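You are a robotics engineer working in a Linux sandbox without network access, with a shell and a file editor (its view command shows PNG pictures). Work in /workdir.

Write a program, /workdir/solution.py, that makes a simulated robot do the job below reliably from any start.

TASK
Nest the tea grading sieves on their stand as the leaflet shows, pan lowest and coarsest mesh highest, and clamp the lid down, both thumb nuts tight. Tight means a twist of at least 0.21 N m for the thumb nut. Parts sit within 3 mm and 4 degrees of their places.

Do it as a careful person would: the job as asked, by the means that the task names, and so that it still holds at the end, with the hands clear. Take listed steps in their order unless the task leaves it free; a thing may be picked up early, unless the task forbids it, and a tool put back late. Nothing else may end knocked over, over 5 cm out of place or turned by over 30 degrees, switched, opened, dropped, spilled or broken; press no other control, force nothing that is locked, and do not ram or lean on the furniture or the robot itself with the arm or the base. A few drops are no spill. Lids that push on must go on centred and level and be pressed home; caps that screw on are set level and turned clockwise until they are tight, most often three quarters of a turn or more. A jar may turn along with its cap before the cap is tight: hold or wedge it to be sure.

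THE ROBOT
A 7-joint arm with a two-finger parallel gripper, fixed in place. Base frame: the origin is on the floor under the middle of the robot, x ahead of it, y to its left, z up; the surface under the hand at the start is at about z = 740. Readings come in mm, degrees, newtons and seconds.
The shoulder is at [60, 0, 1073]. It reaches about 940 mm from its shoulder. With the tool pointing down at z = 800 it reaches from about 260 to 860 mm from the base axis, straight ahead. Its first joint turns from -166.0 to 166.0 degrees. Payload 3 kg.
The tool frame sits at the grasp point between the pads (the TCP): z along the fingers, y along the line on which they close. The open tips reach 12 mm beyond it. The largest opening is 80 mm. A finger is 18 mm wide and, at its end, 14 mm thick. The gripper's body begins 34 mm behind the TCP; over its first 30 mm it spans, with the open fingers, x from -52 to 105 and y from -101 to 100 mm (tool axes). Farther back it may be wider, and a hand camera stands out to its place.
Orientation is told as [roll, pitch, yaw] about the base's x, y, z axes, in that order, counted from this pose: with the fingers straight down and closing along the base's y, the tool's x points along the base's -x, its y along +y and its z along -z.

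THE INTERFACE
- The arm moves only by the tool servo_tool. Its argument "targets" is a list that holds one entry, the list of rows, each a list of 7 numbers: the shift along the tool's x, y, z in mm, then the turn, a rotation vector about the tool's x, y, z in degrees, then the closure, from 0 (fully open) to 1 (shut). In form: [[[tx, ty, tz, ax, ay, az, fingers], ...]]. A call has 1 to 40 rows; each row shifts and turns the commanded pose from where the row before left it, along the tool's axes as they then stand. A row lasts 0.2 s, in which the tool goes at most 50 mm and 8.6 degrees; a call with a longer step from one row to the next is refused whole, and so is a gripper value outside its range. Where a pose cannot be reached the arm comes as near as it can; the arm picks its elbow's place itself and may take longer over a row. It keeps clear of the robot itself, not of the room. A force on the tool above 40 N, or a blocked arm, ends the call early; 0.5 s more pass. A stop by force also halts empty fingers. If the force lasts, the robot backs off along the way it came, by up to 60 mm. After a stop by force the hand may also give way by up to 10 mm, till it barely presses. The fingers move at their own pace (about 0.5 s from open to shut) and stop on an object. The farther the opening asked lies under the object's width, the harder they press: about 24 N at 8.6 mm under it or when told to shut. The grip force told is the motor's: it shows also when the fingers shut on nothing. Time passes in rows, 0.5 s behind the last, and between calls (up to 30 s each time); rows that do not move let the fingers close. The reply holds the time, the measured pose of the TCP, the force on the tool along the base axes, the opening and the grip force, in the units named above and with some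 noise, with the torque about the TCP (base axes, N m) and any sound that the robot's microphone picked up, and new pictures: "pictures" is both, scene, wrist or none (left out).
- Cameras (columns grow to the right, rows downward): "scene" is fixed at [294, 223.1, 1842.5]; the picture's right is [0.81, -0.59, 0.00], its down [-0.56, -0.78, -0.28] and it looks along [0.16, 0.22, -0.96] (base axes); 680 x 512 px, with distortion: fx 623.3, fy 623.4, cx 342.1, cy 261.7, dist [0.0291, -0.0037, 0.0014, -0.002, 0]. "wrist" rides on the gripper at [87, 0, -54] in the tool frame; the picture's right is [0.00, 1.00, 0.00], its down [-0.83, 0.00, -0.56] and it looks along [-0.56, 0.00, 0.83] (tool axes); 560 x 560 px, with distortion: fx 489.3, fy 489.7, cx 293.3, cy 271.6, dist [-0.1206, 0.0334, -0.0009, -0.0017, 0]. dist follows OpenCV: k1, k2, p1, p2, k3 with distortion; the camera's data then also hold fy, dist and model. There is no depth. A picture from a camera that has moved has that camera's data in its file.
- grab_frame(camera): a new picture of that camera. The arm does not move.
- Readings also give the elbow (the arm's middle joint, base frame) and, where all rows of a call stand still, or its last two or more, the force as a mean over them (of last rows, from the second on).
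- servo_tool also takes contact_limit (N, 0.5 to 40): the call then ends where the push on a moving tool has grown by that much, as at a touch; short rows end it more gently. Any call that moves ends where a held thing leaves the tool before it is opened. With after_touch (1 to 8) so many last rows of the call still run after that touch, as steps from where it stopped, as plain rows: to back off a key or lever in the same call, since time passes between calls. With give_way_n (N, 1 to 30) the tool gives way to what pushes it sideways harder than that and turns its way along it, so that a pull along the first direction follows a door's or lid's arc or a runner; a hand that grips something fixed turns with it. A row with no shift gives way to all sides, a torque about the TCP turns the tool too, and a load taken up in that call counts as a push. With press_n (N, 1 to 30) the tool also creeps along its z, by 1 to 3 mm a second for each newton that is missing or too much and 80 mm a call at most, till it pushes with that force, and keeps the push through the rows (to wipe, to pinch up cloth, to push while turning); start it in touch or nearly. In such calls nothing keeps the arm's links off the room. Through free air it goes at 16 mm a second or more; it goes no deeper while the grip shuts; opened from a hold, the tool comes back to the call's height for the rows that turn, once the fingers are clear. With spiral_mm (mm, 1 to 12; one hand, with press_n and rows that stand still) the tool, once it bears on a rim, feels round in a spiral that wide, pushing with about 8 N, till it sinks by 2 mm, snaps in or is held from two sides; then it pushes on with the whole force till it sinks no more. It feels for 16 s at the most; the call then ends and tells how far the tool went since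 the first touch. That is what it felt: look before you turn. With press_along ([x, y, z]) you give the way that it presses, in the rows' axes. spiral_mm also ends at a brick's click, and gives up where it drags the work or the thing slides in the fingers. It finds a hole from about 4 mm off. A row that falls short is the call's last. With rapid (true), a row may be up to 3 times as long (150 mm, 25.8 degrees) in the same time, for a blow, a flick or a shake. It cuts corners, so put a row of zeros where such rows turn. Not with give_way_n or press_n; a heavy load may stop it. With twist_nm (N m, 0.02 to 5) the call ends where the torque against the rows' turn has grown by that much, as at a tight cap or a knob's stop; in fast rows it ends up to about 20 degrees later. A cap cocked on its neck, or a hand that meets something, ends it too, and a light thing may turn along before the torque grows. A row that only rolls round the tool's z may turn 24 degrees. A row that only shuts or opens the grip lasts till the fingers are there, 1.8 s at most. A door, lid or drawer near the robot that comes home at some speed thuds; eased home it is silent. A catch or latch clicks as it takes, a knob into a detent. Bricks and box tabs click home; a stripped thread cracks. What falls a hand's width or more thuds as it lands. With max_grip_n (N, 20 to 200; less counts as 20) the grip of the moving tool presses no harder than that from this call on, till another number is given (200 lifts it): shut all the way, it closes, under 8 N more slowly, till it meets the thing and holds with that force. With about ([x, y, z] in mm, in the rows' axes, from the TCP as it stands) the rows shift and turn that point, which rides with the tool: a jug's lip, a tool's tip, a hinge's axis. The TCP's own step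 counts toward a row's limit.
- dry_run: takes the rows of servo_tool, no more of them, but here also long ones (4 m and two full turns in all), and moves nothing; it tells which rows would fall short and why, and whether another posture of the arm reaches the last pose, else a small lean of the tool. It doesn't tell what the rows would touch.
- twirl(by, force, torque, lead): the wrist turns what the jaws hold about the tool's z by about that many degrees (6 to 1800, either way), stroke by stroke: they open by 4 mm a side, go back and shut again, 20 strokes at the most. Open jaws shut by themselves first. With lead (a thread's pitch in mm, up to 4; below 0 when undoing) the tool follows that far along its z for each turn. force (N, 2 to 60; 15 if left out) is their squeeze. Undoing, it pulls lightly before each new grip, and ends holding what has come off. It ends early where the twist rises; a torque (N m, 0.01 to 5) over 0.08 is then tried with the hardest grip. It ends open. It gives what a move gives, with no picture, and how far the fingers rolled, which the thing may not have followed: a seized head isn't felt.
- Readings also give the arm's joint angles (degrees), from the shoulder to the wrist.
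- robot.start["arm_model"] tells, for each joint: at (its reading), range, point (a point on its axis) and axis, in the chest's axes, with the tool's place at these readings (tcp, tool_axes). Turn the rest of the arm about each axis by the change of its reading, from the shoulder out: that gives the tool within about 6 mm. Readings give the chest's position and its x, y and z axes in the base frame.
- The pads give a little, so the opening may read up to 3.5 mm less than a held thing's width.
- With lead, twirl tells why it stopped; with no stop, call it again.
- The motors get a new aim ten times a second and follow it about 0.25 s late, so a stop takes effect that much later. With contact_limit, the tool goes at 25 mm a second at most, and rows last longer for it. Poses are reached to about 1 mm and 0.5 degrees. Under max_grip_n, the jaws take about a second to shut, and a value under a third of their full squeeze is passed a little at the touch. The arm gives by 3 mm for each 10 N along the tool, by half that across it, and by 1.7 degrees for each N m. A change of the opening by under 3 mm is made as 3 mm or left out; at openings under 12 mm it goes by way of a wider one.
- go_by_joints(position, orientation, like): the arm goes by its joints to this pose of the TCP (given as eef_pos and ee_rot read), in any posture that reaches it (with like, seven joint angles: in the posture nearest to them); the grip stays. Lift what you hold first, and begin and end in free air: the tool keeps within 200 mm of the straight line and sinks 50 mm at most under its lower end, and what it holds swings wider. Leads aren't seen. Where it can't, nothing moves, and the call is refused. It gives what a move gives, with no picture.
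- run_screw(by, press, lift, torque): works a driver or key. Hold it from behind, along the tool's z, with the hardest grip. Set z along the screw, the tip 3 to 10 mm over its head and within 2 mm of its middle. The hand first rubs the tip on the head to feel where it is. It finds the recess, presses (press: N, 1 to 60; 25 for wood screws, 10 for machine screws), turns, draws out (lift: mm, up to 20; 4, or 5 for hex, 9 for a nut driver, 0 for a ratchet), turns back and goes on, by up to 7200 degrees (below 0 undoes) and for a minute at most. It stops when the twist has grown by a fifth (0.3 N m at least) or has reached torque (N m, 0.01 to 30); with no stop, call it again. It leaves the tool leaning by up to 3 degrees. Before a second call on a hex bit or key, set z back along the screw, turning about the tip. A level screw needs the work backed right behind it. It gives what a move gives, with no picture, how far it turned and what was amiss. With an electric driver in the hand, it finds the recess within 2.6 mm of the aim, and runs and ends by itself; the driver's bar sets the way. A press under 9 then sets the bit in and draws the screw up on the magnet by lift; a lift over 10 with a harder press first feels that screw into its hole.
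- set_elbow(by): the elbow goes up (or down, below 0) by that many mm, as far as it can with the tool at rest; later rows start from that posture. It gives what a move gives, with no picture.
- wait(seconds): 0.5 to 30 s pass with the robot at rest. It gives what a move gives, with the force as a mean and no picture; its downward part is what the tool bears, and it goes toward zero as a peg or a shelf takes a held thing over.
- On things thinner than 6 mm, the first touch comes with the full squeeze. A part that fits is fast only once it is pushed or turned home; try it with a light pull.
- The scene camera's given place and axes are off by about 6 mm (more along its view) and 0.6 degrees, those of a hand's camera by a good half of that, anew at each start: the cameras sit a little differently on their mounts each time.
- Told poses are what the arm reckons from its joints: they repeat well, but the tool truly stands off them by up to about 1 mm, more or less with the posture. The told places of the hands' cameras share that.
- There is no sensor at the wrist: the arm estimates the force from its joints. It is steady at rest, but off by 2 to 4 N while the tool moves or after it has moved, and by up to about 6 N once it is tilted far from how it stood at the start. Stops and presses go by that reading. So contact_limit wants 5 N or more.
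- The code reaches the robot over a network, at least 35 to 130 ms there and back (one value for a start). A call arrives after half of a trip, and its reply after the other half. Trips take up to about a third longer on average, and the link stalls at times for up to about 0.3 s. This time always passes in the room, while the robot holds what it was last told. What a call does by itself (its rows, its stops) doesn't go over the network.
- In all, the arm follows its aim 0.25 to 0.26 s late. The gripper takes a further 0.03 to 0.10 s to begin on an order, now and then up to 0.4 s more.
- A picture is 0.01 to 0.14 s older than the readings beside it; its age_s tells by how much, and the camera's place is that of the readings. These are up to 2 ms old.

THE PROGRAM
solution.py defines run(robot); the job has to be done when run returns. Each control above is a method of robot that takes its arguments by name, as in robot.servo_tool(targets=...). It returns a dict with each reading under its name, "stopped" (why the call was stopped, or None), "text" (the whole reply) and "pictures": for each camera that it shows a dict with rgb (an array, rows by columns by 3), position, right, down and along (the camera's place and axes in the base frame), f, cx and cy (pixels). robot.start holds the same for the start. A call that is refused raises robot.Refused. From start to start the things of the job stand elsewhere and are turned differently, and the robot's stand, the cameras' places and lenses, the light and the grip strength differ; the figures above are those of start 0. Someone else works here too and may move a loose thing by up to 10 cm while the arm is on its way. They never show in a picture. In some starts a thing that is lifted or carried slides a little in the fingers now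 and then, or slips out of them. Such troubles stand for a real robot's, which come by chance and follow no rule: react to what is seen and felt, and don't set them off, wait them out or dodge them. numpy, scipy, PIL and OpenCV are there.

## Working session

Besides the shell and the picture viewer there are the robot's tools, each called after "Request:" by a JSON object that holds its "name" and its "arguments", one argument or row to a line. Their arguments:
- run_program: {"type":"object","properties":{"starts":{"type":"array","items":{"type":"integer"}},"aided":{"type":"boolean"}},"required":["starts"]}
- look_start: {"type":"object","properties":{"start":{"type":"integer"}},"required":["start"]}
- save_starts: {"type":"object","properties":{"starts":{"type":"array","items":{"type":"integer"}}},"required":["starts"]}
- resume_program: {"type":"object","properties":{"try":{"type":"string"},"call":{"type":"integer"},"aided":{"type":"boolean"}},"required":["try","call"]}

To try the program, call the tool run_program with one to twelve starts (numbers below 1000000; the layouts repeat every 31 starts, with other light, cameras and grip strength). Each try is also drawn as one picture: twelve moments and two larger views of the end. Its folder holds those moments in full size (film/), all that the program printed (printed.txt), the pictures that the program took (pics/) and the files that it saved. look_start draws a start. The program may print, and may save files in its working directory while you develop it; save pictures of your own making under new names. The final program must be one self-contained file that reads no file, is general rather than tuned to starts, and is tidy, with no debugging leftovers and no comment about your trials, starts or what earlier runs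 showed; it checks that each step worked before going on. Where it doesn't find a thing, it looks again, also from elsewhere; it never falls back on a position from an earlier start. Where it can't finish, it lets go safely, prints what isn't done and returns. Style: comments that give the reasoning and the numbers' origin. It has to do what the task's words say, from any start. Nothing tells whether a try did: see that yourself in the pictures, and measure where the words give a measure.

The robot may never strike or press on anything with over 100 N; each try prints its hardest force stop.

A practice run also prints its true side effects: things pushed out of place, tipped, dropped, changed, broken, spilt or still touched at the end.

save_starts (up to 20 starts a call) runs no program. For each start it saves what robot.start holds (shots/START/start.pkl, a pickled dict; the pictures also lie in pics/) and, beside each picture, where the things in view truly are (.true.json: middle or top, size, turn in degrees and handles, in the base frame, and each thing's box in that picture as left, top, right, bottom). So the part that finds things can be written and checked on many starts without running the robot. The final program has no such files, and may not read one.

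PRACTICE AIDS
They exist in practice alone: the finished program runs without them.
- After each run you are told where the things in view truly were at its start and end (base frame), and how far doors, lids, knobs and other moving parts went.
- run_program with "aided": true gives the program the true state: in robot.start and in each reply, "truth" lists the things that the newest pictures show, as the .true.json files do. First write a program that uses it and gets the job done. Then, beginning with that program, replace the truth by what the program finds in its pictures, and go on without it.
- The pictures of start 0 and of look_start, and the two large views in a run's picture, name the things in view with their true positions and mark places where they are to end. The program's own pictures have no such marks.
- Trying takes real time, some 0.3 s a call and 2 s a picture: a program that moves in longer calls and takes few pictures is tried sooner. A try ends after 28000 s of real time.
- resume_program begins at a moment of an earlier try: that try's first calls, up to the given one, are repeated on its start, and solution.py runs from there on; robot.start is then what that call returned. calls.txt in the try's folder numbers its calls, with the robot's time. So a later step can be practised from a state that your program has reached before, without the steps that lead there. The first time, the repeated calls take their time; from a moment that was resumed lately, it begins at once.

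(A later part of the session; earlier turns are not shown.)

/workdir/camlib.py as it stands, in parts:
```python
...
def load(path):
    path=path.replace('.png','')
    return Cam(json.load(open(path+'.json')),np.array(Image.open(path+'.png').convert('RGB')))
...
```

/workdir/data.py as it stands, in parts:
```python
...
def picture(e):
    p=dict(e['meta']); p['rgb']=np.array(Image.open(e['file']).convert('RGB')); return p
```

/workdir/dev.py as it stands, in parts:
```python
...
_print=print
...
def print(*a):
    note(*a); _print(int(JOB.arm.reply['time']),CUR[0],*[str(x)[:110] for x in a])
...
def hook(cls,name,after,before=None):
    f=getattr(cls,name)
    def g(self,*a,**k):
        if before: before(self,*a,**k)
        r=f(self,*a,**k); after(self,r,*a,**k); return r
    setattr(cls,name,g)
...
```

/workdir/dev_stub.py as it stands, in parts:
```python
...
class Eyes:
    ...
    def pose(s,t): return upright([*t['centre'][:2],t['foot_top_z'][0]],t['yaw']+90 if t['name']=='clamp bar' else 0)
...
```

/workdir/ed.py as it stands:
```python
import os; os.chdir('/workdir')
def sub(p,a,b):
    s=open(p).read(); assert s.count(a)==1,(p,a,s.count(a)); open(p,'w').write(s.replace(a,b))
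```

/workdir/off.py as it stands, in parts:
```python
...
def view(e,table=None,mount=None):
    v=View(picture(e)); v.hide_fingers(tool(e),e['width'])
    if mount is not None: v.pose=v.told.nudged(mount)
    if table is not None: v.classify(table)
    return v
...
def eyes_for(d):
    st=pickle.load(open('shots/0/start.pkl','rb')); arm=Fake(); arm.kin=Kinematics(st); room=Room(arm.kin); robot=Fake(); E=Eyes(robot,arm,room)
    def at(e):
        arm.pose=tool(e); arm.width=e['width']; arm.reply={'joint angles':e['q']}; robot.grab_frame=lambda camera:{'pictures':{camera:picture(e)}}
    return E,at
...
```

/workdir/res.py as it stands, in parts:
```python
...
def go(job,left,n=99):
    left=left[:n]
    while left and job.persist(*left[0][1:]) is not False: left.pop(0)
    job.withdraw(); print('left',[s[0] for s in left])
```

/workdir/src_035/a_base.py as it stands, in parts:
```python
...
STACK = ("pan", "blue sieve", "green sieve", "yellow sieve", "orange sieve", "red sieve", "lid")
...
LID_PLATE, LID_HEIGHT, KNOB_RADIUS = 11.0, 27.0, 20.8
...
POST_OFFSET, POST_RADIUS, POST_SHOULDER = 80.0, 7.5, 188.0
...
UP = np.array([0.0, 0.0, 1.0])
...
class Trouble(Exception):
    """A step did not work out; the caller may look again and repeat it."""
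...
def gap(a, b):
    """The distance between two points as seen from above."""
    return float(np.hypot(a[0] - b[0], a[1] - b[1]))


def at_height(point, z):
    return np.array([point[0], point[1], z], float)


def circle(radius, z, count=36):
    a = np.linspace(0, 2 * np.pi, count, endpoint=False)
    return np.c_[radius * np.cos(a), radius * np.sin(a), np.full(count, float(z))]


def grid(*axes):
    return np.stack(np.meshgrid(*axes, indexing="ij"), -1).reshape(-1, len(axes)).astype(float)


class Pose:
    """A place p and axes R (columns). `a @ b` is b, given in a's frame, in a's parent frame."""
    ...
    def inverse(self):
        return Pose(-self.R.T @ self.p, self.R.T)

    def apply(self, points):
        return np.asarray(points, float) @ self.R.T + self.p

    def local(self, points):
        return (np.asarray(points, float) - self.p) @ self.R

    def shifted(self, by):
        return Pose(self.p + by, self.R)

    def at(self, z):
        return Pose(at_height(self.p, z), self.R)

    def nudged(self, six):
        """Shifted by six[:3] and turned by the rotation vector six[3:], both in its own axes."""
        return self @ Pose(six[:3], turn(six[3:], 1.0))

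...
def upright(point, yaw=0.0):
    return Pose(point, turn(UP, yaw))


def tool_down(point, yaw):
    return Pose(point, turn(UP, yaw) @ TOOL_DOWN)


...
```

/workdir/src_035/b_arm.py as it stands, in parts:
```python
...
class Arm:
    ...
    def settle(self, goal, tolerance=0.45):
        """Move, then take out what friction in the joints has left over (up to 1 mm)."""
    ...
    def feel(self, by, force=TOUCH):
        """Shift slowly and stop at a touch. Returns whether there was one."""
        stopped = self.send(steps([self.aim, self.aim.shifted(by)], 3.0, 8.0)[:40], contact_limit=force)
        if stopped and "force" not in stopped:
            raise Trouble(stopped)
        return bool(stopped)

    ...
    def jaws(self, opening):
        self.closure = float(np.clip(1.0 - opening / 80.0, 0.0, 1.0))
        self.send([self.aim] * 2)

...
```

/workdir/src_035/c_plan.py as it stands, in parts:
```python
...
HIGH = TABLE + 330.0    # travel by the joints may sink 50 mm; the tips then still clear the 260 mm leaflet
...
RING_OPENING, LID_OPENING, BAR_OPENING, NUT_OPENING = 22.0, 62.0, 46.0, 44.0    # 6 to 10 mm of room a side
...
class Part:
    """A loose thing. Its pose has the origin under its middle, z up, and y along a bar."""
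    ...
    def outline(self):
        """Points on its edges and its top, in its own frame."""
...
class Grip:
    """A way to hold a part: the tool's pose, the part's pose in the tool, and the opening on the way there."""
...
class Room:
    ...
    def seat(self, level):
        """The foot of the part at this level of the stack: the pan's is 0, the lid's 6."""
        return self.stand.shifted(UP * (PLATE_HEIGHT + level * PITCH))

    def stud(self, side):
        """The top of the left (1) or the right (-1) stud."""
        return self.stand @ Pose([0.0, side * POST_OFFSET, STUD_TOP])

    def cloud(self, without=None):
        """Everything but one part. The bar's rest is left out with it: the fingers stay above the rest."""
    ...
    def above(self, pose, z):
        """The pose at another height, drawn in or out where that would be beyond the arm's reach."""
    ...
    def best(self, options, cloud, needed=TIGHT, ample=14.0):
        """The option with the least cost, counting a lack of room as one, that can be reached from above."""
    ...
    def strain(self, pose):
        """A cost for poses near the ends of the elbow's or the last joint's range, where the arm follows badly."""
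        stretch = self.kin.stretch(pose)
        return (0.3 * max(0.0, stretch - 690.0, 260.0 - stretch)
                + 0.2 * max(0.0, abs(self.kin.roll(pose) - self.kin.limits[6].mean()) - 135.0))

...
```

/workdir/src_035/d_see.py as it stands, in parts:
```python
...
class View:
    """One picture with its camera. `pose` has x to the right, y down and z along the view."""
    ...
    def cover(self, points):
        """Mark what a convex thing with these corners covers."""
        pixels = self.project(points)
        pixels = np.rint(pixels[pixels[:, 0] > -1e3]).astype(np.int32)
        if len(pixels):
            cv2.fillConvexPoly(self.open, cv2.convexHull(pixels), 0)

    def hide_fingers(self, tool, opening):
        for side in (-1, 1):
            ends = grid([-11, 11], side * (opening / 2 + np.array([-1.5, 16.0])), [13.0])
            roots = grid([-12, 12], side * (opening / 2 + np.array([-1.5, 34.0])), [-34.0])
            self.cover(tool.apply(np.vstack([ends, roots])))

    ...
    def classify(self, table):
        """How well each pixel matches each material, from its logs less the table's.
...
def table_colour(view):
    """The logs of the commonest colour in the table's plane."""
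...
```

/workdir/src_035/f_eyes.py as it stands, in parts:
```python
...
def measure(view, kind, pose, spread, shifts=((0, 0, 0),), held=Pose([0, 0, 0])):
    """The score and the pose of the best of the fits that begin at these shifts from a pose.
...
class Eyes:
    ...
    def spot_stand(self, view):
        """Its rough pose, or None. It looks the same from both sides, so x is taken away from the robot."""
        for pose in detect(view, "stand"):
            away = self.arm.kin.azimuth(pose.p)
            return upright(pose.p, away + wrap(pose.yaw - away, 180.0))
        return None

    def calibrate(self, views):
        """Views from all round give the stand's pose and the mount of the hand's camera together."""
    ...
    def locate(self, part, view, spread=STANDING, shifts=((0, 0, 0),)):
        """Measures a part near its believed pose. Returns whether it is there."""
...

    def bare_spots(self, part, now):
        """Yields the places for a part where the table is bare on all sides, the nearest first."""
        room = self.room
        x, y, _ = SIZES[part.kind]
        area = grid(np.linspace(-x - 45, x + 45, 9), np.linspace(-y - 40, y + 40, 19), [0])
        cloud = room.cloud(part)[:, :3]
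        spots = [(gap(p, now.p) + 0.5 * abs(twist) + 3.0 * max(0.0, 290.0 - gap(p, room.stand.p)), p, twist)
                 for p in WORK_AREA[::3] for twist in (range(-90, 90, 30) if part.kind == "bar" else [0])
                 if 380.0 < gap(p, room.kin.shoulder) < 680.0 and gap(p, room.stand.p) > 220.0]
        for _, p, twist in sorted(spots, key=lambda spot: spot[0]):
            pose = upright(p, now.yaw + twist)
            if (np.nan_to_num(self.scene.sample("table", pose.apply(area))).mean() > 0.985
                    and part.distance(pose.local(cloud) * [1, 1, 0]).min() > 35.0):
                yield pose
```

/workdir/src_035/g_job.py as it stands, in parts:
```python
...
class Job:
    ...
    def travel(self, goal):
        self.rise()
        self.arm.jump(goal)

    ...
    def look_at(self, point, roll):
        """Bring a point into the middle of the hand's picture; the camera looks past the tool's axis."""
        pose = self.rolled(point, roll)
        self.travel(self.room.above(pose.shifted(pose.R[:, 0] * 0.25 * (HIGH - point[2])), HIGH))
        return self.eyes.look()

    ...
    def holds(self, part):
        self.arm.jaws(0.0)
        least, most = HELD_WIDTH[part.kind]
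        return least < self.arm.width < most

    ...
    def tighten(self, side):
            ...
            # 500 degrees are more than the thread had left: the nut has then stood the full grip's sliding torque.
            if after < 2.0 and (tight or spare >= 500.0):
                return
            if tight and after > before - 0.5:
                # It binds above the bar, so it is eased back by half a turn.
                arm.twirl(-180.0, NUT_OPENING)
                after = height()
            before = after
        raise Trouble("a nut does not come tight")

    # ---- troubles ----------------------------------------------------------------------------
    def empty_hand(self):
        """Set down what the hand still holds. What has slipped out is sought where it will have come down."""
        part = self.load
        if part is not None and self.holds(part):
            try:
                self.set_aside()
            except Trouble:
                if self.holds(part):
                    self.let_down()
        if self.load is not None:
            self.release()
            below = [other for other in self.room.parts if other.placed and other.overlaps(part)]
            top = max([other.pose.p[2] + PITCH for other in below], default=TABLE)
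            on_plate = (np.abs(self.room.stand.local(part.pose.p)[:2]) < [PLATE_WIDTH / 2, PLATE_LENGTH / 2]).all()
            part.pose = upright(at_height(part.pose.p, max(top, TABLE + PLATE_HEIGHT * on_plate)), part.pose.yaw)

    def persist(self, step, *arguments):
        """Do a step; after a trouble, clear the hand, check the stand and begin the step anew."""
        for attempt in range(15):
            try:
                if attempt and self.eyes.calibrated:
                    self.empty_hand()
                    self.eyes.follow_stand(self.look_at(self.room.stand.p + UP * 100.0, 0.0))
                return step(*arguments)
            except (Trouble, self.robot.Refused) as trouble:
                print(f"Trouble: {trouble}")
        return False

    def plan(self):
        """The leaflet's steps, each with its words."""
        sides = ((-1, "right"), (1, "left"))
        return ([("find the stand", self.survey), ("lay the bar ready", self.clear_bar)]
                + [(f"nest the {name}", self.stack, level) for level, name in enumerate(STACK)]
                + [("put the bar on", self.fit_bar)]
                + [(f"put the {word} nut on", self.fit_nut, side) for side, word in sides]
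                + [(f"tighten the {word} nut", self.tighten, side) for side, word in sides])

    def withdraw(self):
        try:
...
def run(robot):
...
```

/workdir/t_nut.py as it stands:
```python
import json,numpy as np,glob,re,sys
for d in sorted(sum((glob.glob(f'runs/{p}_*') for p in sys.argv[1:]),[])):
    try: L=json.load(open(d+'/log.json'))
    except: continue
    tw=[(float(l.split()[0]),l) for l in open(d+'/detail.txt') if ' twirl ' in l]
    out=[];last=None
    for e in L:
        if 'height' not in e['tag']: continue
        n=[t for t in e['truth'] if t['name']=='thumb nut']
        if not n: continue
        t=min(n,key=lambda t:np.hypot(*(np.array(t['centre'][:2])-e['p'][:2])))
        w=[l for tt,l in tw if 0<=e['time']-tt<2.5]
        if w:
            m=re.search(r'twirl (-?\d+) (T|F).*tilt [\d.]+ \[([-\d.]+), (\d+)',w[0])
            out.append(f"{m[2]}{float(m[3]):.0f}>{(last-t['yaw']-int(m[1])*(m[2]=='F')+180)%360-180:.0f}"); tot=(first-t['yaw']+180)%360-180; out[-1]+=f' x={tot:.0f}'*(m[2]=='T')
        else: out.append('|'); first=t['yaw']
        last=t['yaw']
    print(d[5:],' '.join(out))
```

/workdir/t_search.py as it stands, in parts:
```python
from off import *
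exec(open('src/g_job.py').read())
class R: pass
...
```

```bash
cd /workdir && cat data.py off.py | head -120; ls runs/035_start204/pics | head -5; ls runs/035_start204/pics | wc -l; cat runs/035_start204/pics/$(ls runs/035_start204/pics | grep json | tail -1)
```

```text
import json,glob,numpy as np
from PIL import Image
def load_run(d):
    LOG=json.load(open(d+'/log.json')); files=sorted(glob.glob(d+'/pics/*.json')); out=[]; i=0
    metas=[(f,json.load(open(f))) for f in files if not f.split('/')[-1].startswith('000')]
    for e in LOG:
        while not (metas[i][0].endswith(e['camera']+'.json') and np.allclose(metas[i][1]['position'],e['campos'],atol=0.06)): i+=1
        e['tag']=e['tag'].replace('/look_down','').removesuffix('/look'); e['file']=metas[i][0][:-5]+'.png'; e['meta']=metas[i][1]; out.append(e); i+=1
    return out
def picture(e):
    p=dict(e['meta']); p['rgb']=np.array(Image.open(e['file']).convert('RGB')); return p
import sys,time,pickle,json,glob
from data import *
exec(''.join(open(f).read() for f in sorted(glob.glob('src/[a-f]_*.py'))))
np.set_printoptions(precision=2,suppress=True,linewidth=200)
KIND={'brass pan':'pan','sieve lid':'lid','thumb nut':'nut','clamp bar':'bar'}
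RUNS=sorted(d[:-9] for d in glob.glob('runs/*/log.json'))
def tool(e): return Pose(e['p'],e['R'])
def view(e,table=None,mount=None):
    v=View(picture(e)); v.hide_fingers(tool(e),e['width'])
    if mount is not None: v.pose=v.told.nudged(mount)
    if table is not None: v.classify(table)
    return v
def tpose(t):
    foot=[*t['centre'][:2],t['foot_top_z'][0]]
    if t['name']=='sieve stand': return upright(foot,bearing(foot)+wrap(t['yaw']+90-bearing(foot),180))
    return upright(foot,t['yaw']+90 if t['name']=='clamp bar' else 0)
def draw(v,pose,model,k=1,reach=3):
    im=cv2.resize(v.rgb.astype(np.uint8),None,fx=k,fy=k,interpolation=cv2.INTER_CUBIC)
    P,px,n,f,num=find_edges(v,pose,model(pose.local(v.pose.p)),reach)
    for u,x in zip(px,f): cv2.circle(im,tuple(int(round((c+.5)*k-.5)) for c in u),1,(0,255,0) if abs(x)<1.5 else (255,0,0),-1)
    return im[...,::-1]

class Fake:
    pass
def eyes_for(d):
    st=pickle.load(open('shots/0/start.pkl','rb')); arm=Fake(); arm.kin=Kinematics(st); room=Room(arm.kin); robot=Fake(); E=Eyes(robot,arm,room)
    def at(e):
        arm.pose=tool(e); arm.width=e['width']; arm.reply={'joint angles':e['q']}; robot.grab_frame=lambda camera:{'pictures':{camera:picture(e)}}
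    return E,at
def tname(t): return KIND.get(t['name'],t['name'])
def restore(d,e):
    """Eyes and room as they were at a logged picture."""
    E,at=eyes_for(d); at(e); E.mount=np.array(e['mount']); E.table=None if e['table'] is None else np.array(e['table'])
    if e['stand']: E.room.stand=upright(e['stand'][:3],e['stand'][3])
    for n,placed,p,R in e['parts']:
        q=Part(n.split()[-1],Pose(p,R)); q.name=n; q.placed=placed; E.room.parts.append(q)
    return E
000_scene.json
000_scene.png
000_wrist.json
000_wrist.png
003_scene.json
178
{"position": [541.1, 355.9, 1007.2], "right": [-0.9904, 0.1385, -0.0051], "down": [0.1118, 0.8199, 0.5615], "along": [0.0819, 0.5555, -0.8275], "f": 489.3, "cx": 293.3, "cy": 271.6, "fy": 489.7, "dist": [-0.1206, 0.0334, -0.0009, -0.0017, 0], "model": "radial", "age_s": 0.031}
```

```bash
cd /workdir && cat > t_lid.py <<'E'
from off import *
from PIL import Image
import re
def pics(d):
    out=[]
    for f in sorted(glob.glob(d+'/pics/*.json')):
        n=int(f.split('/')[-1].split('_')[0])
        if n: out.append((n,f.split('_')[-1][:-5],json.load(open(f)),f[:-5]+'.png'))
    return sorted(out,key=lambda x:x[0])
CAM=Pose([87,0,-54],Rotation.from_matrix(np.array([[0,1,0],[-0.8288,0,-0.5595],[-0.5595,0,0.8288]]).T).as_matrix())
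def mk(p,width=80):
    m=dict(p[2]); m['rgb']=np.array(Image.open(p[3]).convert('RGB')); v=View(m)
    if p[1]=='wrist': v.tool=v.told@CAM.inverse(); v.hide_fingers(v.tool,width)
    return v
def analyse(d):
    P=pics(d); E,_=eyes_for(d); calls={int(l.split()[0]):l.split()[1:] for l in open(d+'/calls.txt') if l.split()[0].isdigit()}
    sc=mk(next(p for p in P if p[1]=='scene')); sc.classify(table_colour(sc)); E.scene=sc; E.room.stand=E.spot_stand(sc)
    W=[p for p in P if p[1]=='wrist']; E.calibrate([mk(p) for p in W[:6]]); S=E.room.stand
    rows=[]
    for p in W[6:]:
        t=View(dict(p[2],rgb=np.zeros((4,4,3)))).told@CAM.inverse(); l=S.local(t.p)
        if not(abs(l[0])<5 and abs(abs(l[1])-80)<5 and t.p[2]<966) : continue
        if not any(calls.get(p[0]+k,[0,0,0])[2]=='twirl' for k in range(-5,7)): continue
        v=mk(p,44); v.pose=v.told.nudged(E.mount); v.classify(E.table); side=int(np.sign(l[1]))
        sn,nut=measure(v,'nut',upright(at_height(S.apply([0,80*side,0]),max(938,t.p[2]-16))),(2,2,5,1,1,1),grid([0],[0],[0,-3]))
        v.cover(S.apply(grid([-16,16],[-100,100],[188,198]))); v.cover(nut.apply(circle(17,17)))
        sl,lid=measure(v,'lid',S.shifted(UP*160),(3,3,0.05,0.05,0.05,1))
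        rows.append((p[0],side,S.local(nut.p)-[0,80*side,198],S.local(lid.p)[:2],sn,sl))
    return rows
if __name__=='__main__':
  for d in sorted(sum((glob.glob(f'runs/{p}*') for p in sys.argv[1:]),[])):
    print(d)
    for n,side,nut,lid,sn,sl in analyse(d): print(f'  {n} {side:2d} nut {nut.round(1)} lid {lid.round(1)} rel {(lid-nut[:2]).round(1)}  {sn:.2f} {sl:.2f}')
E
python t_lid.py 035_start204 035_start205 031_start131 031_start120
```

```text
runs/031_start120
  336 -1 nut [0.2 0.2 7.3] lid [0.6 0.5] rel [0.5 0.2]  0.82 0.79
  343 -1 nut [-0.3  0.1  4.8] lid [0.5 0.4] rel [0.8 0.3]  0.81 0.80
  352 -1 nut [-0.6  0.   2. ] lid [-0.   0.2] rel [0.6 0.2]  0.74 0.80
  361 -1 nut [-0.8 -0.2  0.6] lid [-0.1 -0.3] rel [ 0.7 -0. ]  0.72 0.80
  367 -1 nut [-0.6  0.8  0.4] lid [-0.3  0.9] rel [0.3 0.1]  0.75 0.80
  372 -1 nut [-1.2 -0.5 -0.2] lid [-0.6 -0.4] rel [0.6 0.1]  0.73 0.82
  378 -1 nut [-1.7 -0.3 -0.1] lid [-0.6  0.1] rel [1.  0.4]  0.75 0.79
  386 -1 nut [-2.3 -0.4 -0.8] lid [-1.6 -0.5] rel [ 0.6 -0. ]  0.73 0.81
runs/031_start131
  326 -1 nut [ 0.4 -0.4  7.4] lid [0.5 0.4] rel [0.  0.7]  0.81 0.84
  332 -1 nut [ 0.8 -0.6  4.9] lid [0.8 0.2] rel [-0.   0.8]  0.82 0.79
  338 -1 nut [ 0.6 -0.7  2.2] lid [ 1.  -0.2] rel [0.4 0.6]  0.73 0.80
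  345 -1 nut [ 0.7 -0.5  0.9] lid [1.6 0. ] rel [0.8 0.6]  0.70 0.81
  350 -1 nut [ 1.2 -0.8  0.7] lid [1.9 0.1] rel [0.8 0.9]  0.71 0.78
  356 -1 nut [ 0.9 -1.  -0.1] lid [ 2.3 -0.6] rel [1.4 0.3]  0.71 0.77
runs/035_start204
  324 -1 nut [0.2 0.5 7.1] lid [ 0.6 -0.5] rel [ 0.4 -0.9]  0.83 0.69
  330 -1 nut [0.4 0.5 4.6] lid [ 0.3 -0.6] rel [-0.1 -1.1]  0.86 0.77
  343 -1 nut [0.2 0.  0.7] lid [ 0.7 -1.1] rel [ 0.5 -1.1]  0.78 0.65
  351 -1 nut [ 0.4 -0.1 -0.1] lid [ 0.4 -1.6] rel [ 0.  -1.5]  0.74 0.52
  356 -1 nut [ 0.2 -0.1 -0.3] lid [ 0.5 -1.5] rel [ 0.3 -1.4]  0.77 0.49
  363 -1 nut [ 0.5 -0.2 -0.3] lid [ 0.6 -1.8] rel [ 0.1 -1.6]  0.75 0.63
  370 -1 nut [ 0.2 -0.6 -0.2] lid [ 0.5 -2.1] rel [ 0.3 -1.5]  0.75 0.61
  378 -1 nut [ 0.2 -0.5 -0.3] lid [ 0.3 -2. ] rel [ 0.1 -1.5]  0.79 0.65
runs/035_start205
  330 -1 nut [1.1 0.3 7.3] lid [0.3 0.2] rel [-0.8 -0.1]  0.81 0.77
  336 -1 nut [0.9 0.4 4.6] lid [0.1 0.2] rel [-0.8 -0.3]  0.82 0.78
  343 -1 nut [1.2 0.5 1.9] lid [0.5 0. ] rel [-0.8 -0.5]  0.73 0.78
  350 -1 nut [1.  0.  0.7] lid [ 0.7 -0.2] rel [-0.3 -0.2]  0.74 0.79
  355 -1 nut [1.2 0.2 0.2] lid [ 1.  -0.2] rel [-0.2 -0.4]  0.76 0.79
  363 -1 nut [ 1.6  0.4 -0. ] lid [ 1.4 -0.1] rel [-0.2 -0.5]  0.77 0.78
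  372 -1 nut [ 1.7  0.1 -0.1] lid [ 1.6 -0.3] rel [-0.1 -0.4]  0.77 0.78
  377 -1 nut [ 1.6  0.  -0.6] lid [ 0.9 -0.6] rel [-0.8 -0.6]  0.78 0.79
  384  1 nut [0.  0.2 7.1] lid [ 1.2 -0.3] rel [ 1.2 -0.5]  0.88 0.50
```

```bash
cd /workdir && ls runs/035_start204/pics | tail -3 && python - <<'E'
from ed import sub
sub('t_lid.py',"""        if not any(calls.get(p[0]+k,[0,0,0])[2]=='twirl' for k in range(-5,7)): continue
""","")
sub('t_lid.py',"t.p[2]<966","t.p[2]<964")
E
python t_lid.py 035_start204 035_start205 031_start131 031_start120
```

```text
423_wrist.png
429_wrist.json
429_wrist.png
runs/031_start120
  336 -1 nut [0.2 0.2 7.3] lid [0.6 0.5] rel [0.5 0.2]  0.82 0.79
  343 -1 nut [-0.3  0.1  4.8] lid [0.5 0.4] rel [0.8 0.3]  0.81 0.80
  352 -1 nut [-0.6  0.   2. ] lid [-0.   0.2] rel [0.6 0.2]  0.74 0.80
  361 -1 nut [-0.8 -0.2  0.6] lid [-0.1 -0.3] rel [ 0.7 -0. ]  0.72 0.80
  367 -1 nut [-0.6  0.8  0.4] lid [-0.3  0.9] rel [0.3 0.1]  0.75 0.80
  372 -1 nut [-1.2 -0.5 -0.2] lid [-0.6 -0.4] rel [0.6 0.1]  0.73 0.82
  378 -1 nut [-1.7 -0.3 -0.1] lid [-0.6  0.1] rel [1.  0.4]  0.75 0.79
  386 -1 nut [-2.3 -0.4 -0.8] lid [-1.6 -0.5] rel [ 0.6 -0. ]  0.73 0.81
  393  1 nut [-0.7 -0.9  7.3] lid [-2.1 -0.4] rel [-1.4  0.5]  0.86 0.47
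  399  1 nut [-0.4 -0.6  4.6] lid [-2.  -0.5] rel [-1.6  0.1]  0.86 0.46
  408  1 nut [-0.4 -0.7  2.2] lid [-2.1 -0.4] rel [-1.7  0.3]  0.79 0.41
  413  1 nut [-0.3 -0.7  0.4] lid [-1.9 -0.4] rel [-1.6  0.3]  0.73 0.34
  419  1 nut [-0.4 -0.4  0.3] lid [-2.3  0. ] rel [-1.9  0.5]  0.76 0.33
  427  1 nut [-0.8 -0.2 -0.1] lid [-2.9  0.2] rel [-2.1  0.3]  0.71 0.34
  435  1 nut [-0.6 -0.  -0.1] lid [-3.   0.5] rel [-2.4  0.5]  0.75 0.41
runs/031_start131
  326 -1 nut [ 0.4 -0.4  7.4] lid [0.5 0.4] rel [0.  0.7]  0.81 0.84
  332 -1 nut [ 0.8 -0.6  4.9] lid [0.8 0.2] rel [-0.   0.8]  0.82 0.79
  338 -1 nut [ 0.6 -0.7  2.2] lid [ 1.  -0.2] rel [0.4 0.6]  0.73 0.80
  345 -1 nut [ 0.7 -0.5  0.9] lid [1.6 0. ] rel [0.8 0.6]  0.70 0.81
  350 -1 nut [ 1.2 -0.8  0.7] lid [1.9 0.1] rel [0.8 0.9]  0.71 0.78
  356 -1 nut [ 0.9 -1.  -0.1] lid [ 2.3 -0.6] rel [1.4 0.3]  0.71 0.77
  365 -1 nut [ 0.9 -1.  -0.3] lid [ 2.4 -0.5] rel [1.5 0.5]  0.68 0.78
  371  1 nut [ 0.7 -0.9  7.4] lid [ 2.3 -0.8] rel [1.5 0.2]  0.85 0.49
  379  1 nut [ 0.6 -0.8  5. ] lid [ 2.2 -0.4] rel [1.7 0.4]  0.87 0.48
  385  1 nut [ 0.7 -0.7  2.3] lid [ 2.6 -0.6] rel [1.9 0.2]  0.82 0.49
  392  1 nut [ 0.8 -0.5  0.2] lid [ 2.3 -0.7] rel [ 1.5 -0.1]  0.74 0.44
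  397  1 nut [ 0.6 -1.   0.2] lid [ 2.5 -0.7] rel [1.8 0.3]  0.77 0.44
  402  1 nut [ 0.5 -0.7 -0.4] lid [ 2.4 -0.7] rel [1.9 0. ]  0.74 0.47
runs/035_start204
  324 -1 nut [0.2 0.5 7.1] lid [ 0.6 -0.5] rel [ 0.4 -0.9]  0.83 0.69
  330 -1 nut [0.4 0.5 4.6] lid [ 0.3 -0.6] rel [-0.1 -1.1]  0.86 0.77
  337 -1 nut [0.5 0.3 2.2] lid [ 0.6 -0.8] rel [ 0.1 -1.1]  0.76 0.76
  343 -1 nut [0.2 0.  0.7] lid [ 0.7 -1.1] rel [ 0.5 -1.1]  0.78 0.65
  351 -1 nut [ 0.4 -0.1 -0.1] lid [ 0.4 -1.6] rel [ 0.  -1.5]  0.74 0.52
  356 -1 nut [ 0.2 -0.1 -0.3] lid [ 0.5 -1.5] rel [ 0.3 -1.4]  0.77 0.49
  363 -1 nut [ 0.5 -0.2 -0.3] lid [ 0.6 -1.8] rel [ 0.1 -1.6]  0.75 0.63
  370 -1 nut [ 0.2 -0.6 -0.2] lid [ 0.5 -2.1] rel [ 0.3 -1.5]  0.75 0.61
  378 -1 nut [ 0.2 -0.5 -0.3] lid [ 0.3 -2. ] rel [ 0.1 -1.5]  0.79 0.65
  385  1 nut [-1.2  0.   6.9] lid [ 0.3 -1.7] rel [ 1.5 -1.7]  0.87 0.37
  393  1 nut [-1.3  0.2  4.8] lid [ 0.4 -1.1] rel [ 1.7 -1.3]  0.87 0.30
  402  1 nut [-0.9  0.2  2.1] lid [ 1.4 -1.3] rel [ 2.3 -1.5]  0.82 0.36
  407  1 nut [-0.3  0.3  0.5] lid [ 1.6 -1.4] rel [ 1.9 -1.7]  0.78 0.30
  416  1 nut [-0.3  0.5  0.3] lid [ 1.4 -1.6] rel [ 1.7 -2.1]  0.77 0.26
  423  1 nut [ 0.3  0.5 -0.2] lid [ 1.9 -1.5] rel [ 1.6 -2. ]  0.76 0.30
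  429  1 nut [ 0.3  0.8 -0.4] lid [ 2.4 -1.2] rel [ 2.1 -2. ]  0.78 0.30
runs/035_start205
  330 -1 nut [1.1 0.3 7.3] lid [0.3 0.2] rel [-0.8 -0.1]  0.81 0.77
  336 -1 nut [0.9 0.4 4.6] lid [0.1 0.2] rel [-0.8 -0.3]  0.82 0.78
  343 -1 nut [1.2 0.5 1.9] lid [0.5 0. ] rel [-0.8 -0.5]  0.73 0.78
  350 -1 nut [1.  0.  0.7] lid [ 0.7 -0.2] rel [-0.3 -0.2]  0.74 0.79
  355 -1 nut [1.2 0.2 0.2] lid [ 1.  -0.2] rel [-0.2 -0.4]  0.76 0.79
  363 -1 nut [ 1.6  0.4 -0. ] lid [ 1.4 -0.1] rel [-0.2 -0.5]  0.77 0.78
  372 -1 nut [ 1.7  0.1 -0.1] lid [ 1.6 -0.3] rel [-0.1 -0.4]  0.77 0.78
  377 -1 nut [ 1.6  0.  -0.6] lid [ 0.9 -0.6] rel [-0.8 -0.6]  0.78 0.79
  384  1 nut [0.  0.2 7.1] lid [ 1.2 -0.3] rel [ 1.2 -0.5]  0.88 0.50
  390  1 nut [0.1 0.4 4.6] lid [ 1.2 -0.2] rel [ 1.1 -0.6]  0.87 0.49
  399  1 nut [0.2 0.1 2. ] lid [ 1.3 -0.5] rel [ 1.1 -0.6]  0.83 0.45
  407  1 nut [-0.2  0.3  0.6] lid [ 1.1 -0.4] rel [ 1.3 -0.7]  0.81 0.46
  415  1 nut [-0.4 -0.1  0.2] lid [ 1.8 -0.8] rel [ 2.2 -0.7]  0.84 0.48
  422  1 nut [-0.2  0.4 -0.1] lid [ 2.2 -0.2] rel [ 2.4 -0.6]  0.84 0.47
  427  1 nut [ 0.   0.1 -0.5] lid [ 2.6 -0.6] rel [ 2.6 -0.7]  0.84 0.49
  433  1 nut [-0.3  0.6 -0.5] lid [ 2.7 -0. ] rel [ 3.  -0.6]  0.86 0.51
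```

```bash
cd /workdir && cat > t_lid2.py <<'E'
from t_lid import *
import subprocess
out={}
for d in sorted(sum((glob.glob(f'runs/{p}*') for p in sys.argv[1:]),[])):
    try: out[d]=analyse(d)
    except Exception as e: print(d,'fail',e)
pickle.dump(out,open('lid.pkl','wb'))
E
time python t_lid2.py 031 035 025 033 034; python - <<'E'
import pickle,numpy as np,subprocess,re
np.set_printoptions(precision=1,suppress=True,linewidth=200)
o=pickle.load(open('/workdir/lid.pkl','rb'))
tn={l.split()[0]:l for l in subprocess.run('python t_nut.py 031 025',shell=True,capture_output=True,text=True,cwd='/workdir').stdout.splitlines()}
C={}
for d,rows in o.items():
    R={s:[r for r in rows if r[1]==s] for s in (-1,1)}
    if not R[1] or not R[-1]: continue
    mid=(R[1][-1][2][:2]+R[-1][-1][2][:2])/2
    print(d[5:],'first rel',R[-1][0][3]-0,'end',R[1][-1][3]-mid, '%.1f'%np.hypot(*(R[1][-1][3]-mid)),'stand',mid)
    if d[5:] not in tn: continue
    parts=tn[d[5:]].split('|')[1:]
    if len(parts)!=2: continue
    for s,p in zip((-1,1),parts):
        calls=re.findall(r'([TF])(-?\d+)>(-?\d+)',p)
        if len(calls)!=len(R[s])-1: continue
        for c,a,b in zip(calls,R[s],R[s][1:]):
            k='T' if c[0]=='T' else 'long' if int(c[1])>100 else 'slide' if int(c[2])<-20 else 'snap' if abs(int(c[2]))>5 else 'free'
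            C.setdefault(k,[]).append(np.r_[(b[3]-b[2][:2])-(a[3]-a[2][:2]),b[2][:2]-a[2][:2]])
for k,v in C.items():
    v=np.array(v); print(k,len(v),'rms',np.sqrt((v**2).mean(0)).round(2).tolist(),'mean',v.mean(0).round(2).tolist())
E
```

```text
runs/033_start121 fail 
runs/034_start123 fail 
025_start101 first rel [ 0.3 -0.1] end [-0.9 -0.6] 1.1 stand [-0.7  0.2]
025_start110 first rel [ 0.2 -0. ] end [ 0.7 -0. ] 0.7 stand [-0.7 -0.5]
025_start72 first rel [0.4 0.8] end [-1.2  0.6] 1.3 stand [-1.1 -0.1]
025_start73 first rel [-0.9  0.4] end [0.1 0.3] 0.4 stand [0.3 0.7]
025_start74 first rel [ 0.6 -0.3] end [ 1.1 -0.1] 1.1 stand [-0.5  0.9]
025_start75 first rel [0.4 0.8] end [1.  0.6] 1.1 stand [-0.1  0.2]
025_start76 first rel [-0.1 -0.1] end [-0.1 -0.3] 0.3 stand [ 0.4 -0.6]
025_start77 first rel [0.  0.2] end [-0.3  0.2] 0.4 stand [-0.8  0.2]
025_start91 first rel [-0.6  0.4] end [ 0.4 -0.5] 0.6 stand [0.3 0.1]
025_start93 first rel [ 0.7 -0.4] end [-0.4 -1. ] 1.1 stand [-1.1  0.5]
031_start120 first rel [0.6 0.5] end [-1.6  0.7] 1.7 stand [-1.4 -0.2]
031_start121 first rel [0.7 0.2] end [-1.9 -0.4] 1.9 stand [-1.9  0.2]
031_start122 first rel [-0.1  1.3] end [-0.   1.5] 1.5 stand [ 0.1 -0.4]
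031_start123 first rel [-0.2  0.1] end [-0.8  0.3] 0.9 stand [-1.   0.1]
031_start124 first rel [0.3 0.7] end [ 0.2 -0.2] 0.3 stand [-0.1  0.1]
031_start125 first rel [0.2 0.3] end [ 0.4 -0.5] 0.6 stand [-0.4  0.6]
031_start126 first rel [0.4 0.5] end [-0.3  0.3] 0.4 stand [-0.3 -0.1]
031_start127 first rel [-0.6  0.8] end [0.  0.4] 0.4 stand [ 0.2 -0.1]
031_start128 first rel [-0.2 -0.2] end [ 0.1 -0.1] 0.1 stand [0.2 0.1]
031_start129 first rel [0.1 1.2] end [-0.2  0.8] 0.8 stand [ 0.1 -0.2]
031_start130 first rel [-0.1  0. ] end [-0.1 -0.2] 0.3 stand [-0.1  0.3]
031_start131 first rel [0.5 0.4] end [1.7 0.1] 1.7 stand [ 0.7 -0.8]
035_start200 first rel [ 0.2 -0.2] end [-0.4 -0.4] 0.6 stand [-0.3  0.1]
035_start201 first rel [0.4 0.3] end [-0.6 -0.5] 0.8 stand [-0.1  0.2]
035_start202 first rel [0. 1.] end [-1.1  0.4] 1.1 stand [ 0.7 -0.8]
035_start203 first rel [-0.4  0.9] end [-1.5  0.2] 1.5 stand [-0.   0.6]
035_start204 first rel [ 0.6 -0.5] end [ 2.2 -1.3] 2.6 stand [0.3 0.2]
035_start205 first rel [0.3 0.2] end [ 2.  -0.3] 2.1 stand [0.7 0.3]
035_start206 first rel [0.5 0.2] end [-0.8  0.2] 0.8 stand [-0.8  0.2]
035_start207 first rel [ 0.2 -0.2] end [0.3 0.4] 0.5 stand [-0.6 -0.2]
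035_start208 first rel [-1.3  0.4] end [-0.4  0. ] 0.4 stand [ 0.1 -0. ]
035_start209 first rel [0.2 0.4] end [-1.1  1.4] 1.8 stand [-1.1 -0.2]
035_start210 first rel [0.  0.7] end [-0.8  0.5] 1.0 stand [-0.4  0.4]
035_start211 first rel [-0.3 -0.4] end [ 0.7 -0.6] 0.9 stand [0.3 0.1]
long 133 rms [0.2, 0.21, 0.24, 0.22] mean [0.04, -0.05, -0.06, 0.03]
free 52 rms [0.22, 0.17, 0.25, 0.3] mean [-0.01, 0.02, 0.0, -0.03]
snap 32 rms [0.3, 0.26, 0.27, 0.35] mean [0.05, -0.0, -0.09, 0.0]
slide 18 rms [0.4, 0.23, 0.29, 0.21] mean [-0.1, -0.05, -0.12, -0.04]
T 43 rms [0.22, 0.23, 0.27, 0.22] mean [0.01, 0.01, -0.08, 0.03]
real	3m5.743s
user	3m1.199s
sys	0m3.490s
```

```bash
cd /workdir && python - <<'E'
from ed import sub
sub('src/g_job.py','''        raise Trouble("a nut does not come tight")

''','''        raise Trouble("a nut does not come tight")

    def centre_lid(self):
        """The strokes rock the light stand, and the lid wanders in its play. Where it has gone far, it is put back."""
        arm, room = self.arm, self.room
        lid = next(part for part in room.parts if part.kind == "lid")
        # The offset is measured to about 0.4 mm. The last try only asks for the task's 3 mm.
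        for allowed in (1.8, 1.8, 3.0):
            back = self.eyes.lid_offset(lid, self.nuts.values(), self.look_at(lid.pose.p, 0.0))
            if np.linalg.norm(back) < allowed:
                return
            # The knob juts out on both sides of the bar, and the tips take its upper 9 mm there.
            poses = [tool_down(lid.pose.p + UP * (LID_HEIGHT + 3.0), room.stand.yaw + 90.0 * side) for side in (-1, 1)]
            grip = room.best([Grip(pose, None, LID_OPENING, room.strain(pose)) for pose in poses], room.cloud(lid))
            if grip is None:
                break
            self.travel(room.above(grip.pose, HIGH))
            arm.jaws(LID_OPENING)
            arm.settle(grip.pose.shifted(UP * 40.0))
            if arm.feel(-UP * 40.0):
                raise Trouble("the fingers met something beside the lid's knob")
            try:
                if self.holds(lid):
                    arm.settle(grip.pose.shifted(back))
            finally:
                arm.jaws(LID_OPENING)
        if np.linalg.norm(back) >= 3.0:
            raise Trouble("the lid is off centre")

''')
sub('src/g_job.py','''                + [(f"tighten the {word} nut", self.tighten, side) for side, word in sides])
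''','''                + [(f"tighten the {word} nut", self.tighten, side) for side, word in sides]
                + [("check that the lid is centred", self.centre_lid)])
''')
sub('src/f_eyes.py','''    def bare_spots(self, part, now):
''','''    def lid_offset(self, lid, nuts, view):
        """The way from the lid under the bar to the middle between the nuts, all measured in one picture."""
        there = [self.locate(nut, view) for nut in nuts]
        for part in self.room.parts:
            if part.kind in ("bar", "nut") and part.placed:
                view.cover(part.pose.apply(part.outline() * 1.15))
        if not (all(there) and self.locate(lid, view)):
            raise Trouble("the clamped lid could not be measured")
        return at_height(np.mean([nut.pose.p for nut in nuts], axis=0) - lid.pose.p, 0.0)

    def bare_spots(self, part, now):
''')
E
tail -6 runs/035_start204/calls.txt; tail -6 runs/035_start205/calls.txt; tail -3 runs/031_start121/calls.txt; python - <<'E'
from t_lid import *
st={}
for d in ('runs/035_start204','runs/035_start205','runs/035_start209'):
    P=pics(d); E,_=eyes_for(d)
    sc=mk(next(p for p in P if p[1]=='scene')); sc.classify(table_colour(sc)); E.scene=sc; E.room.stand=E.spot_stand(sc)
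    W=[p for p in P if p[1]=='wrist']; E.calibrate([mk(p) for p in W[:6]]); S=E.room.stand; Lf=E.room.leaflet
    st[d[-3:]]=dict(mount=E.mount.tolist(),table=E.table.tolist(),stand=[*S.p.tolist(),S.yaw],leaflet=[*Lf.p.tolist(),Lf.yaw])
json.dump(st,open('st035.json','w')); print(st)
E
```

```text
377 900.4 s servo_tool
378 914.2 s twirl
379 915.4 s servo_tool
380 918.4 s servo_tool
381 918.5 s grab_frame
382 920.6 s servo_tool
379 865.7 s servo_tool
380 879.6 s twirl
381 880.6 s servo_tool
382 883.2 s servo_tool
383 883.3 s grab_frame
384 885.3 s servo_tool
439 985.3 s servo_tool
440 985.4 s grab_frame
441 987.4 s servo_tool
{'204': {'mount': [1.635845152332566, 0.530439825877641, 0.9287437092250034, -0.03514111063468442, -0.0031811251596309794, -0.0619856805381389], 'table': [0.12209248542785645, -0.2241191864013672, 5.019407272338867], 'stand': [608.7011740544273, 383.09003237958717, 740.0, 43.123916653420764], 'leaflet': [683.0070296242657, 534.8880555157082, 740.0, 42.123916653420764]}, '205': {'mount': [-1.1753308322161107, 1.2840636848472085, -1.9806793848047881, 0.11609374909509436, -0.10110829782212251, 0.041476125403649214], 'table': [0.08855533599853516, -0.16926515102386475, 5.074751853942871], 'stand': [601.5850268734075, 142.93278695276135, 740.0, 3.652359306296745], 'leaflet': [804.2365346345296, 107.77078470397149, 740.0, 5.652359306296745]}, '209': {'mount': [0.9700989388097476, 4.141594346459184, -3.144698001242084, -0.24673266447299866, 0.5777149464682185, 0.06194913814417895], 'table': [0.04907667636871338, -0.20248520374298096, 5.009194374084473], 'stand': [786.6079078415318, 46.93027836605596, 740.0, -4.183715701590785], 'leaflet': [923.6084724236458, 0.8125452888329718, 740.0, -5.183715701590785]}}
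```

```bash
cd /workdir && python - <<'E'
from ed import sub
sub('src/g_job.py','if part.kind == "lid")','if part.kind == "lid" and part.placed)')
E
cat > r204.py <<'E'
hook(Eyes,'lid_offset',lambda s,r,*a:_print('offset',r.round(2).tolist(),[(t['name'][:6],t['centre'][:2]) for t in TRUTH[0] if t['name'] not in('leaflet','bar rest')]))
def run(robot):
    ST=json.load(open('/workdir/st035.json')); k=min(ST,key=lambda k:gap(ST[k]['stand'],robot.start['eef_pos'])); e=ST[k]
    st=pickle.load(open(f'/workdir/shots/{int(k)%31}/start.pkl','rb'))
    class R:
        start=dict(robot.start,arm_model=st['arm_model'],pictures=st['pictures']); Refused=robot.Refused
        def __getattr__(s,n): return getattr(robot,n)
    job=Job(R()); E=job.eyes; room=job.room; job.arm.closure=1-job.arm.width/80
    E.mount=np.array(e['mount']); E.table=np.array(e['table']); E.calibrated=True; room.stand=upright(e['stand'][:3],e['stand'][3]); room.leaflet=upright(e['leaflet'][:3],e['leaflet'][3])
    def add(n,pose):
        q=Part(n.split()[-1],pose); q.name=n; q.placed=True; room.parts.append(q); return q
    for l,n in enumerate(STACK): add(n,room.seat(l))
    add('bar',room.stand.shifted(UP*POST_SHOULDER))
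    for s in (-1,1): job.nuts[s]=add('nut',room.stud(s).at(937.6))
    go(job,job.plan()[-1:])
E
python build.py dev.py res.py r204.py
```

```text
1835 lines
```

Request:
{"name": "resume_program", "arguments": {
  "try": "035_start204",
  "call": 381,
  "aided": true
}}

```text
start 204: the program ran to its end; ended at 943 s after 16 calls; force stops 0; side effects: none; picture: runs/036_start204/film.png
truly, at the start (base frame, mm): sieve stand middle [608.0, 383.0, 849.0], turned -47.0 degrees; brass pan middle [894.0, 199.0, 756.0], turned -115.0 degrees; blue sieve middle [467.0, 506.0, 756.0], turned 125.0 degrees; green sieve middle [674.0, 144.0, 756.0], turned -138.0 degrees; yellow sieve middle [456.0, 716.0, 756.0], turned -39.0 degrees; orange sieve middle [778.0, 289.0, 756.0], turned -45.0 degrees; red sieve middle [335.0, 264.0, 756.0], turned 8.0 degrees; sieve lid middle [246.0, 567.0, 753.0], turned -150.0 degrees; clamp bar middle [448.0, 312.0, 758.0], turned -39.0 degrees; thumb nut middle [440.0, 109.0, 748.0], turned -42.0 degrees; thumb nut middle [776.0, 85.0, 748.0], turned -132.0 degrees; bar rest middle [448.0, 312.0, 746.0], turned -39.0 degrees
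truly, at the end (base frame, mm): sieve stand middle [608.0, 383.0, 849.0], turned -47.0 degrees; brass pan middle [609.0, 382.0, 772.0], turned -91.0 degrees; blue sieve middle [609.0, 383.0, 796.0], turned 108.0 degrees; green sieve middle [609.0, 384.0, 820.0], turned -115.0 degrees; yellow sieve middle [609.0, 383.0, 844.0], turned -67.0 degrees; orange sieve middle [609.0, 383.0, 868.0], turned -32.0 degrees; red sieve middle [608.0, 384.0, 892.0], turned 2.0 degrees; sieve lid middle [608.0, 384.0, 913.0], turned 173.0 degrees; clamp bar middle [609.0, 383.0, 933.0], turned -47.0 degrees; thumb nut middle [662.0, 325.0, 946.0], turned -53.0 degrees; thumb nut middle [553.0, 441.0, 946.0], turned -112.0 degrees; bar rest middle [448.0, 312.0, 746.0], turned -39.0 degrees; leaflet middle [747.0, 599.0, 873.0], turned -47.0 degrees
offset [-2.75, -0.46, 0.0] [('sieve ', [608.0, 383.0]), ('brass ', [609.0, 382.0]), ('blue s', [609.0, 383.0]), ('green ', [609.0, 384.0]), ('yellow', [609.0, 383.0]), ('orange', [610.0, 383.0]), ('red si', [610.0, 384.0]), ('sieve ', [611.0, 384.0]), ('clamp ', [609.0, 383.0]), ('thumb ', [662.0, 325.0]), ('thumb ', [553.0, 441.0])]
offset [0.07, -0.6, 0.0] [('sieve ', [608.0, 383.0]), ('brass ', [609.0, 382.0]), ('blue s', [609.0, 383.0]), ('green ', [609.0, 384.0]), ('yellow', [609.0, 383.0]), ('orange', [609.0, 383.0]), ('red si', [608.0, 384.0]), ('sieve ', [608.0, 384.0]), ('clamp ', [609.0, 383.0]), ('thumb ', [662.0, 325.0]), ('thumb ', [553.0, 441.0])]
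943  left []
```

Request:
{"name": "resume_program", "arguments": {
  "try": "035_start205",
  "call": 383,
  "aided": true
}}

```text
start 205: the program ran to its end; ended at 910 s after 17 calls; force stops 0; side effects: none; picture: runs/037_start205/film.png
truly, at the start (base frame, mm): sieve stand middle [602.0, 144.0, 849.0], turned -86.0 degrees; brass pan middle [749.0, -212.0, 756.0], turned -95.0 degrees; blue sieve middle [635.0, 386.0, 756.0], turned -176.0 degrees; green sieve middle [337.0, 47.0, 756.0], turned 85.0 degrees; yellow sieve middle [646.0, 564.0, 756.0], turned 128.0 degrees; orange sieve middle [563.0, -87.0, 756.0], turned -65.0 degrees; red sieve middle [417.0, 330.0, 756.0], turned 95.0 degrees; sieve lid middle [439.0, 558.0, 753.0], turned 54.0 degrees; clamp bar middle [446.0, 108.0, 758.0], turned -102.0 degrees; thumb nut middle [348.0, -100.0, 748.0], turned 75.0 degrees; thumb nut middle [651.0, -267.0, 748.0], turned 26.0 degrees; bar rest middle [446.0, 108.0, 746.0], turned -102.0 degrees
truly, at the end (base frame, mm): sieve stand middle [601.0, 144.0, 849.0], turned -86.0 degrees; brass pan middle [601.0, 144.0, 772.0], turned -61.0 degrees; blue sieve middle [600.0, 143.0, 796.0], turned 157.0 degrees; green sieve middle [602.0, 143.0, 820.0], turned -60.0 degrees; yellow sieve middle [602.0, 144.0, 844.0], turned 91.0 degrees; orange sieve middle [602.0, 144.0, 868.0], turned -41.0 degrees; red sieve middle [602.0, 144.0, 892.0], turned 63.0 degrees; sieve lid middle [602.0, 144.0, 913.0], turned 13.0 degrees; clamp bar middle [602.0, 143.0, 933.0], turned 94.0 degrees; thumb nut middle [607.0, 64.0, 946.0], turned 87.0 degrees; thumb nut middle [595.0, 224.0, 946.0], turned 64.0 degrees; bar rest middle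 [446.0, 108.0, 746.0], turned -102.0 degrees; leaflet middle [889.0, 122.0, 873.0], turned -84.0 degrees
offset [-2.46, -0.04, 0.0] [('sieve ', [601.0, 144.0]), ('brass ', [601.0, 144.0]), ('blue s', [600.0, 143.0]), ('green ', [602.0, 143.0]), ('yellow', [602.0, 144.0]), ('orange', [602.0, 144.0]), ('red si', [603.0, 144.0]), ('sieve ', [604.0, 144.0]), ('clamp ', [602.0, 143.0]), ('thumb ', [607.0, 64.0]), ('thumb ', [595.0, 224.0])]
offset [0.1, 0.32, 0.0] [('sieve ', [601.0, 144.0]), ('brass ', [601.0, 144.0]), ('blue s', [600.0, 143.0]), ('green ', [602.0, 143.0]), ('yellow', [602.0, 144.0]), ('orange', [602.0, 144.0]), ('red si', [602.0, 144.0]), ('sieve ', [602.0, 144.0]), ('clamp ', [602.0, 143.0]), ('thumb ', [607.0, 64.0]), ('thumb ', [595.0, 224.0])]
909  left []
```

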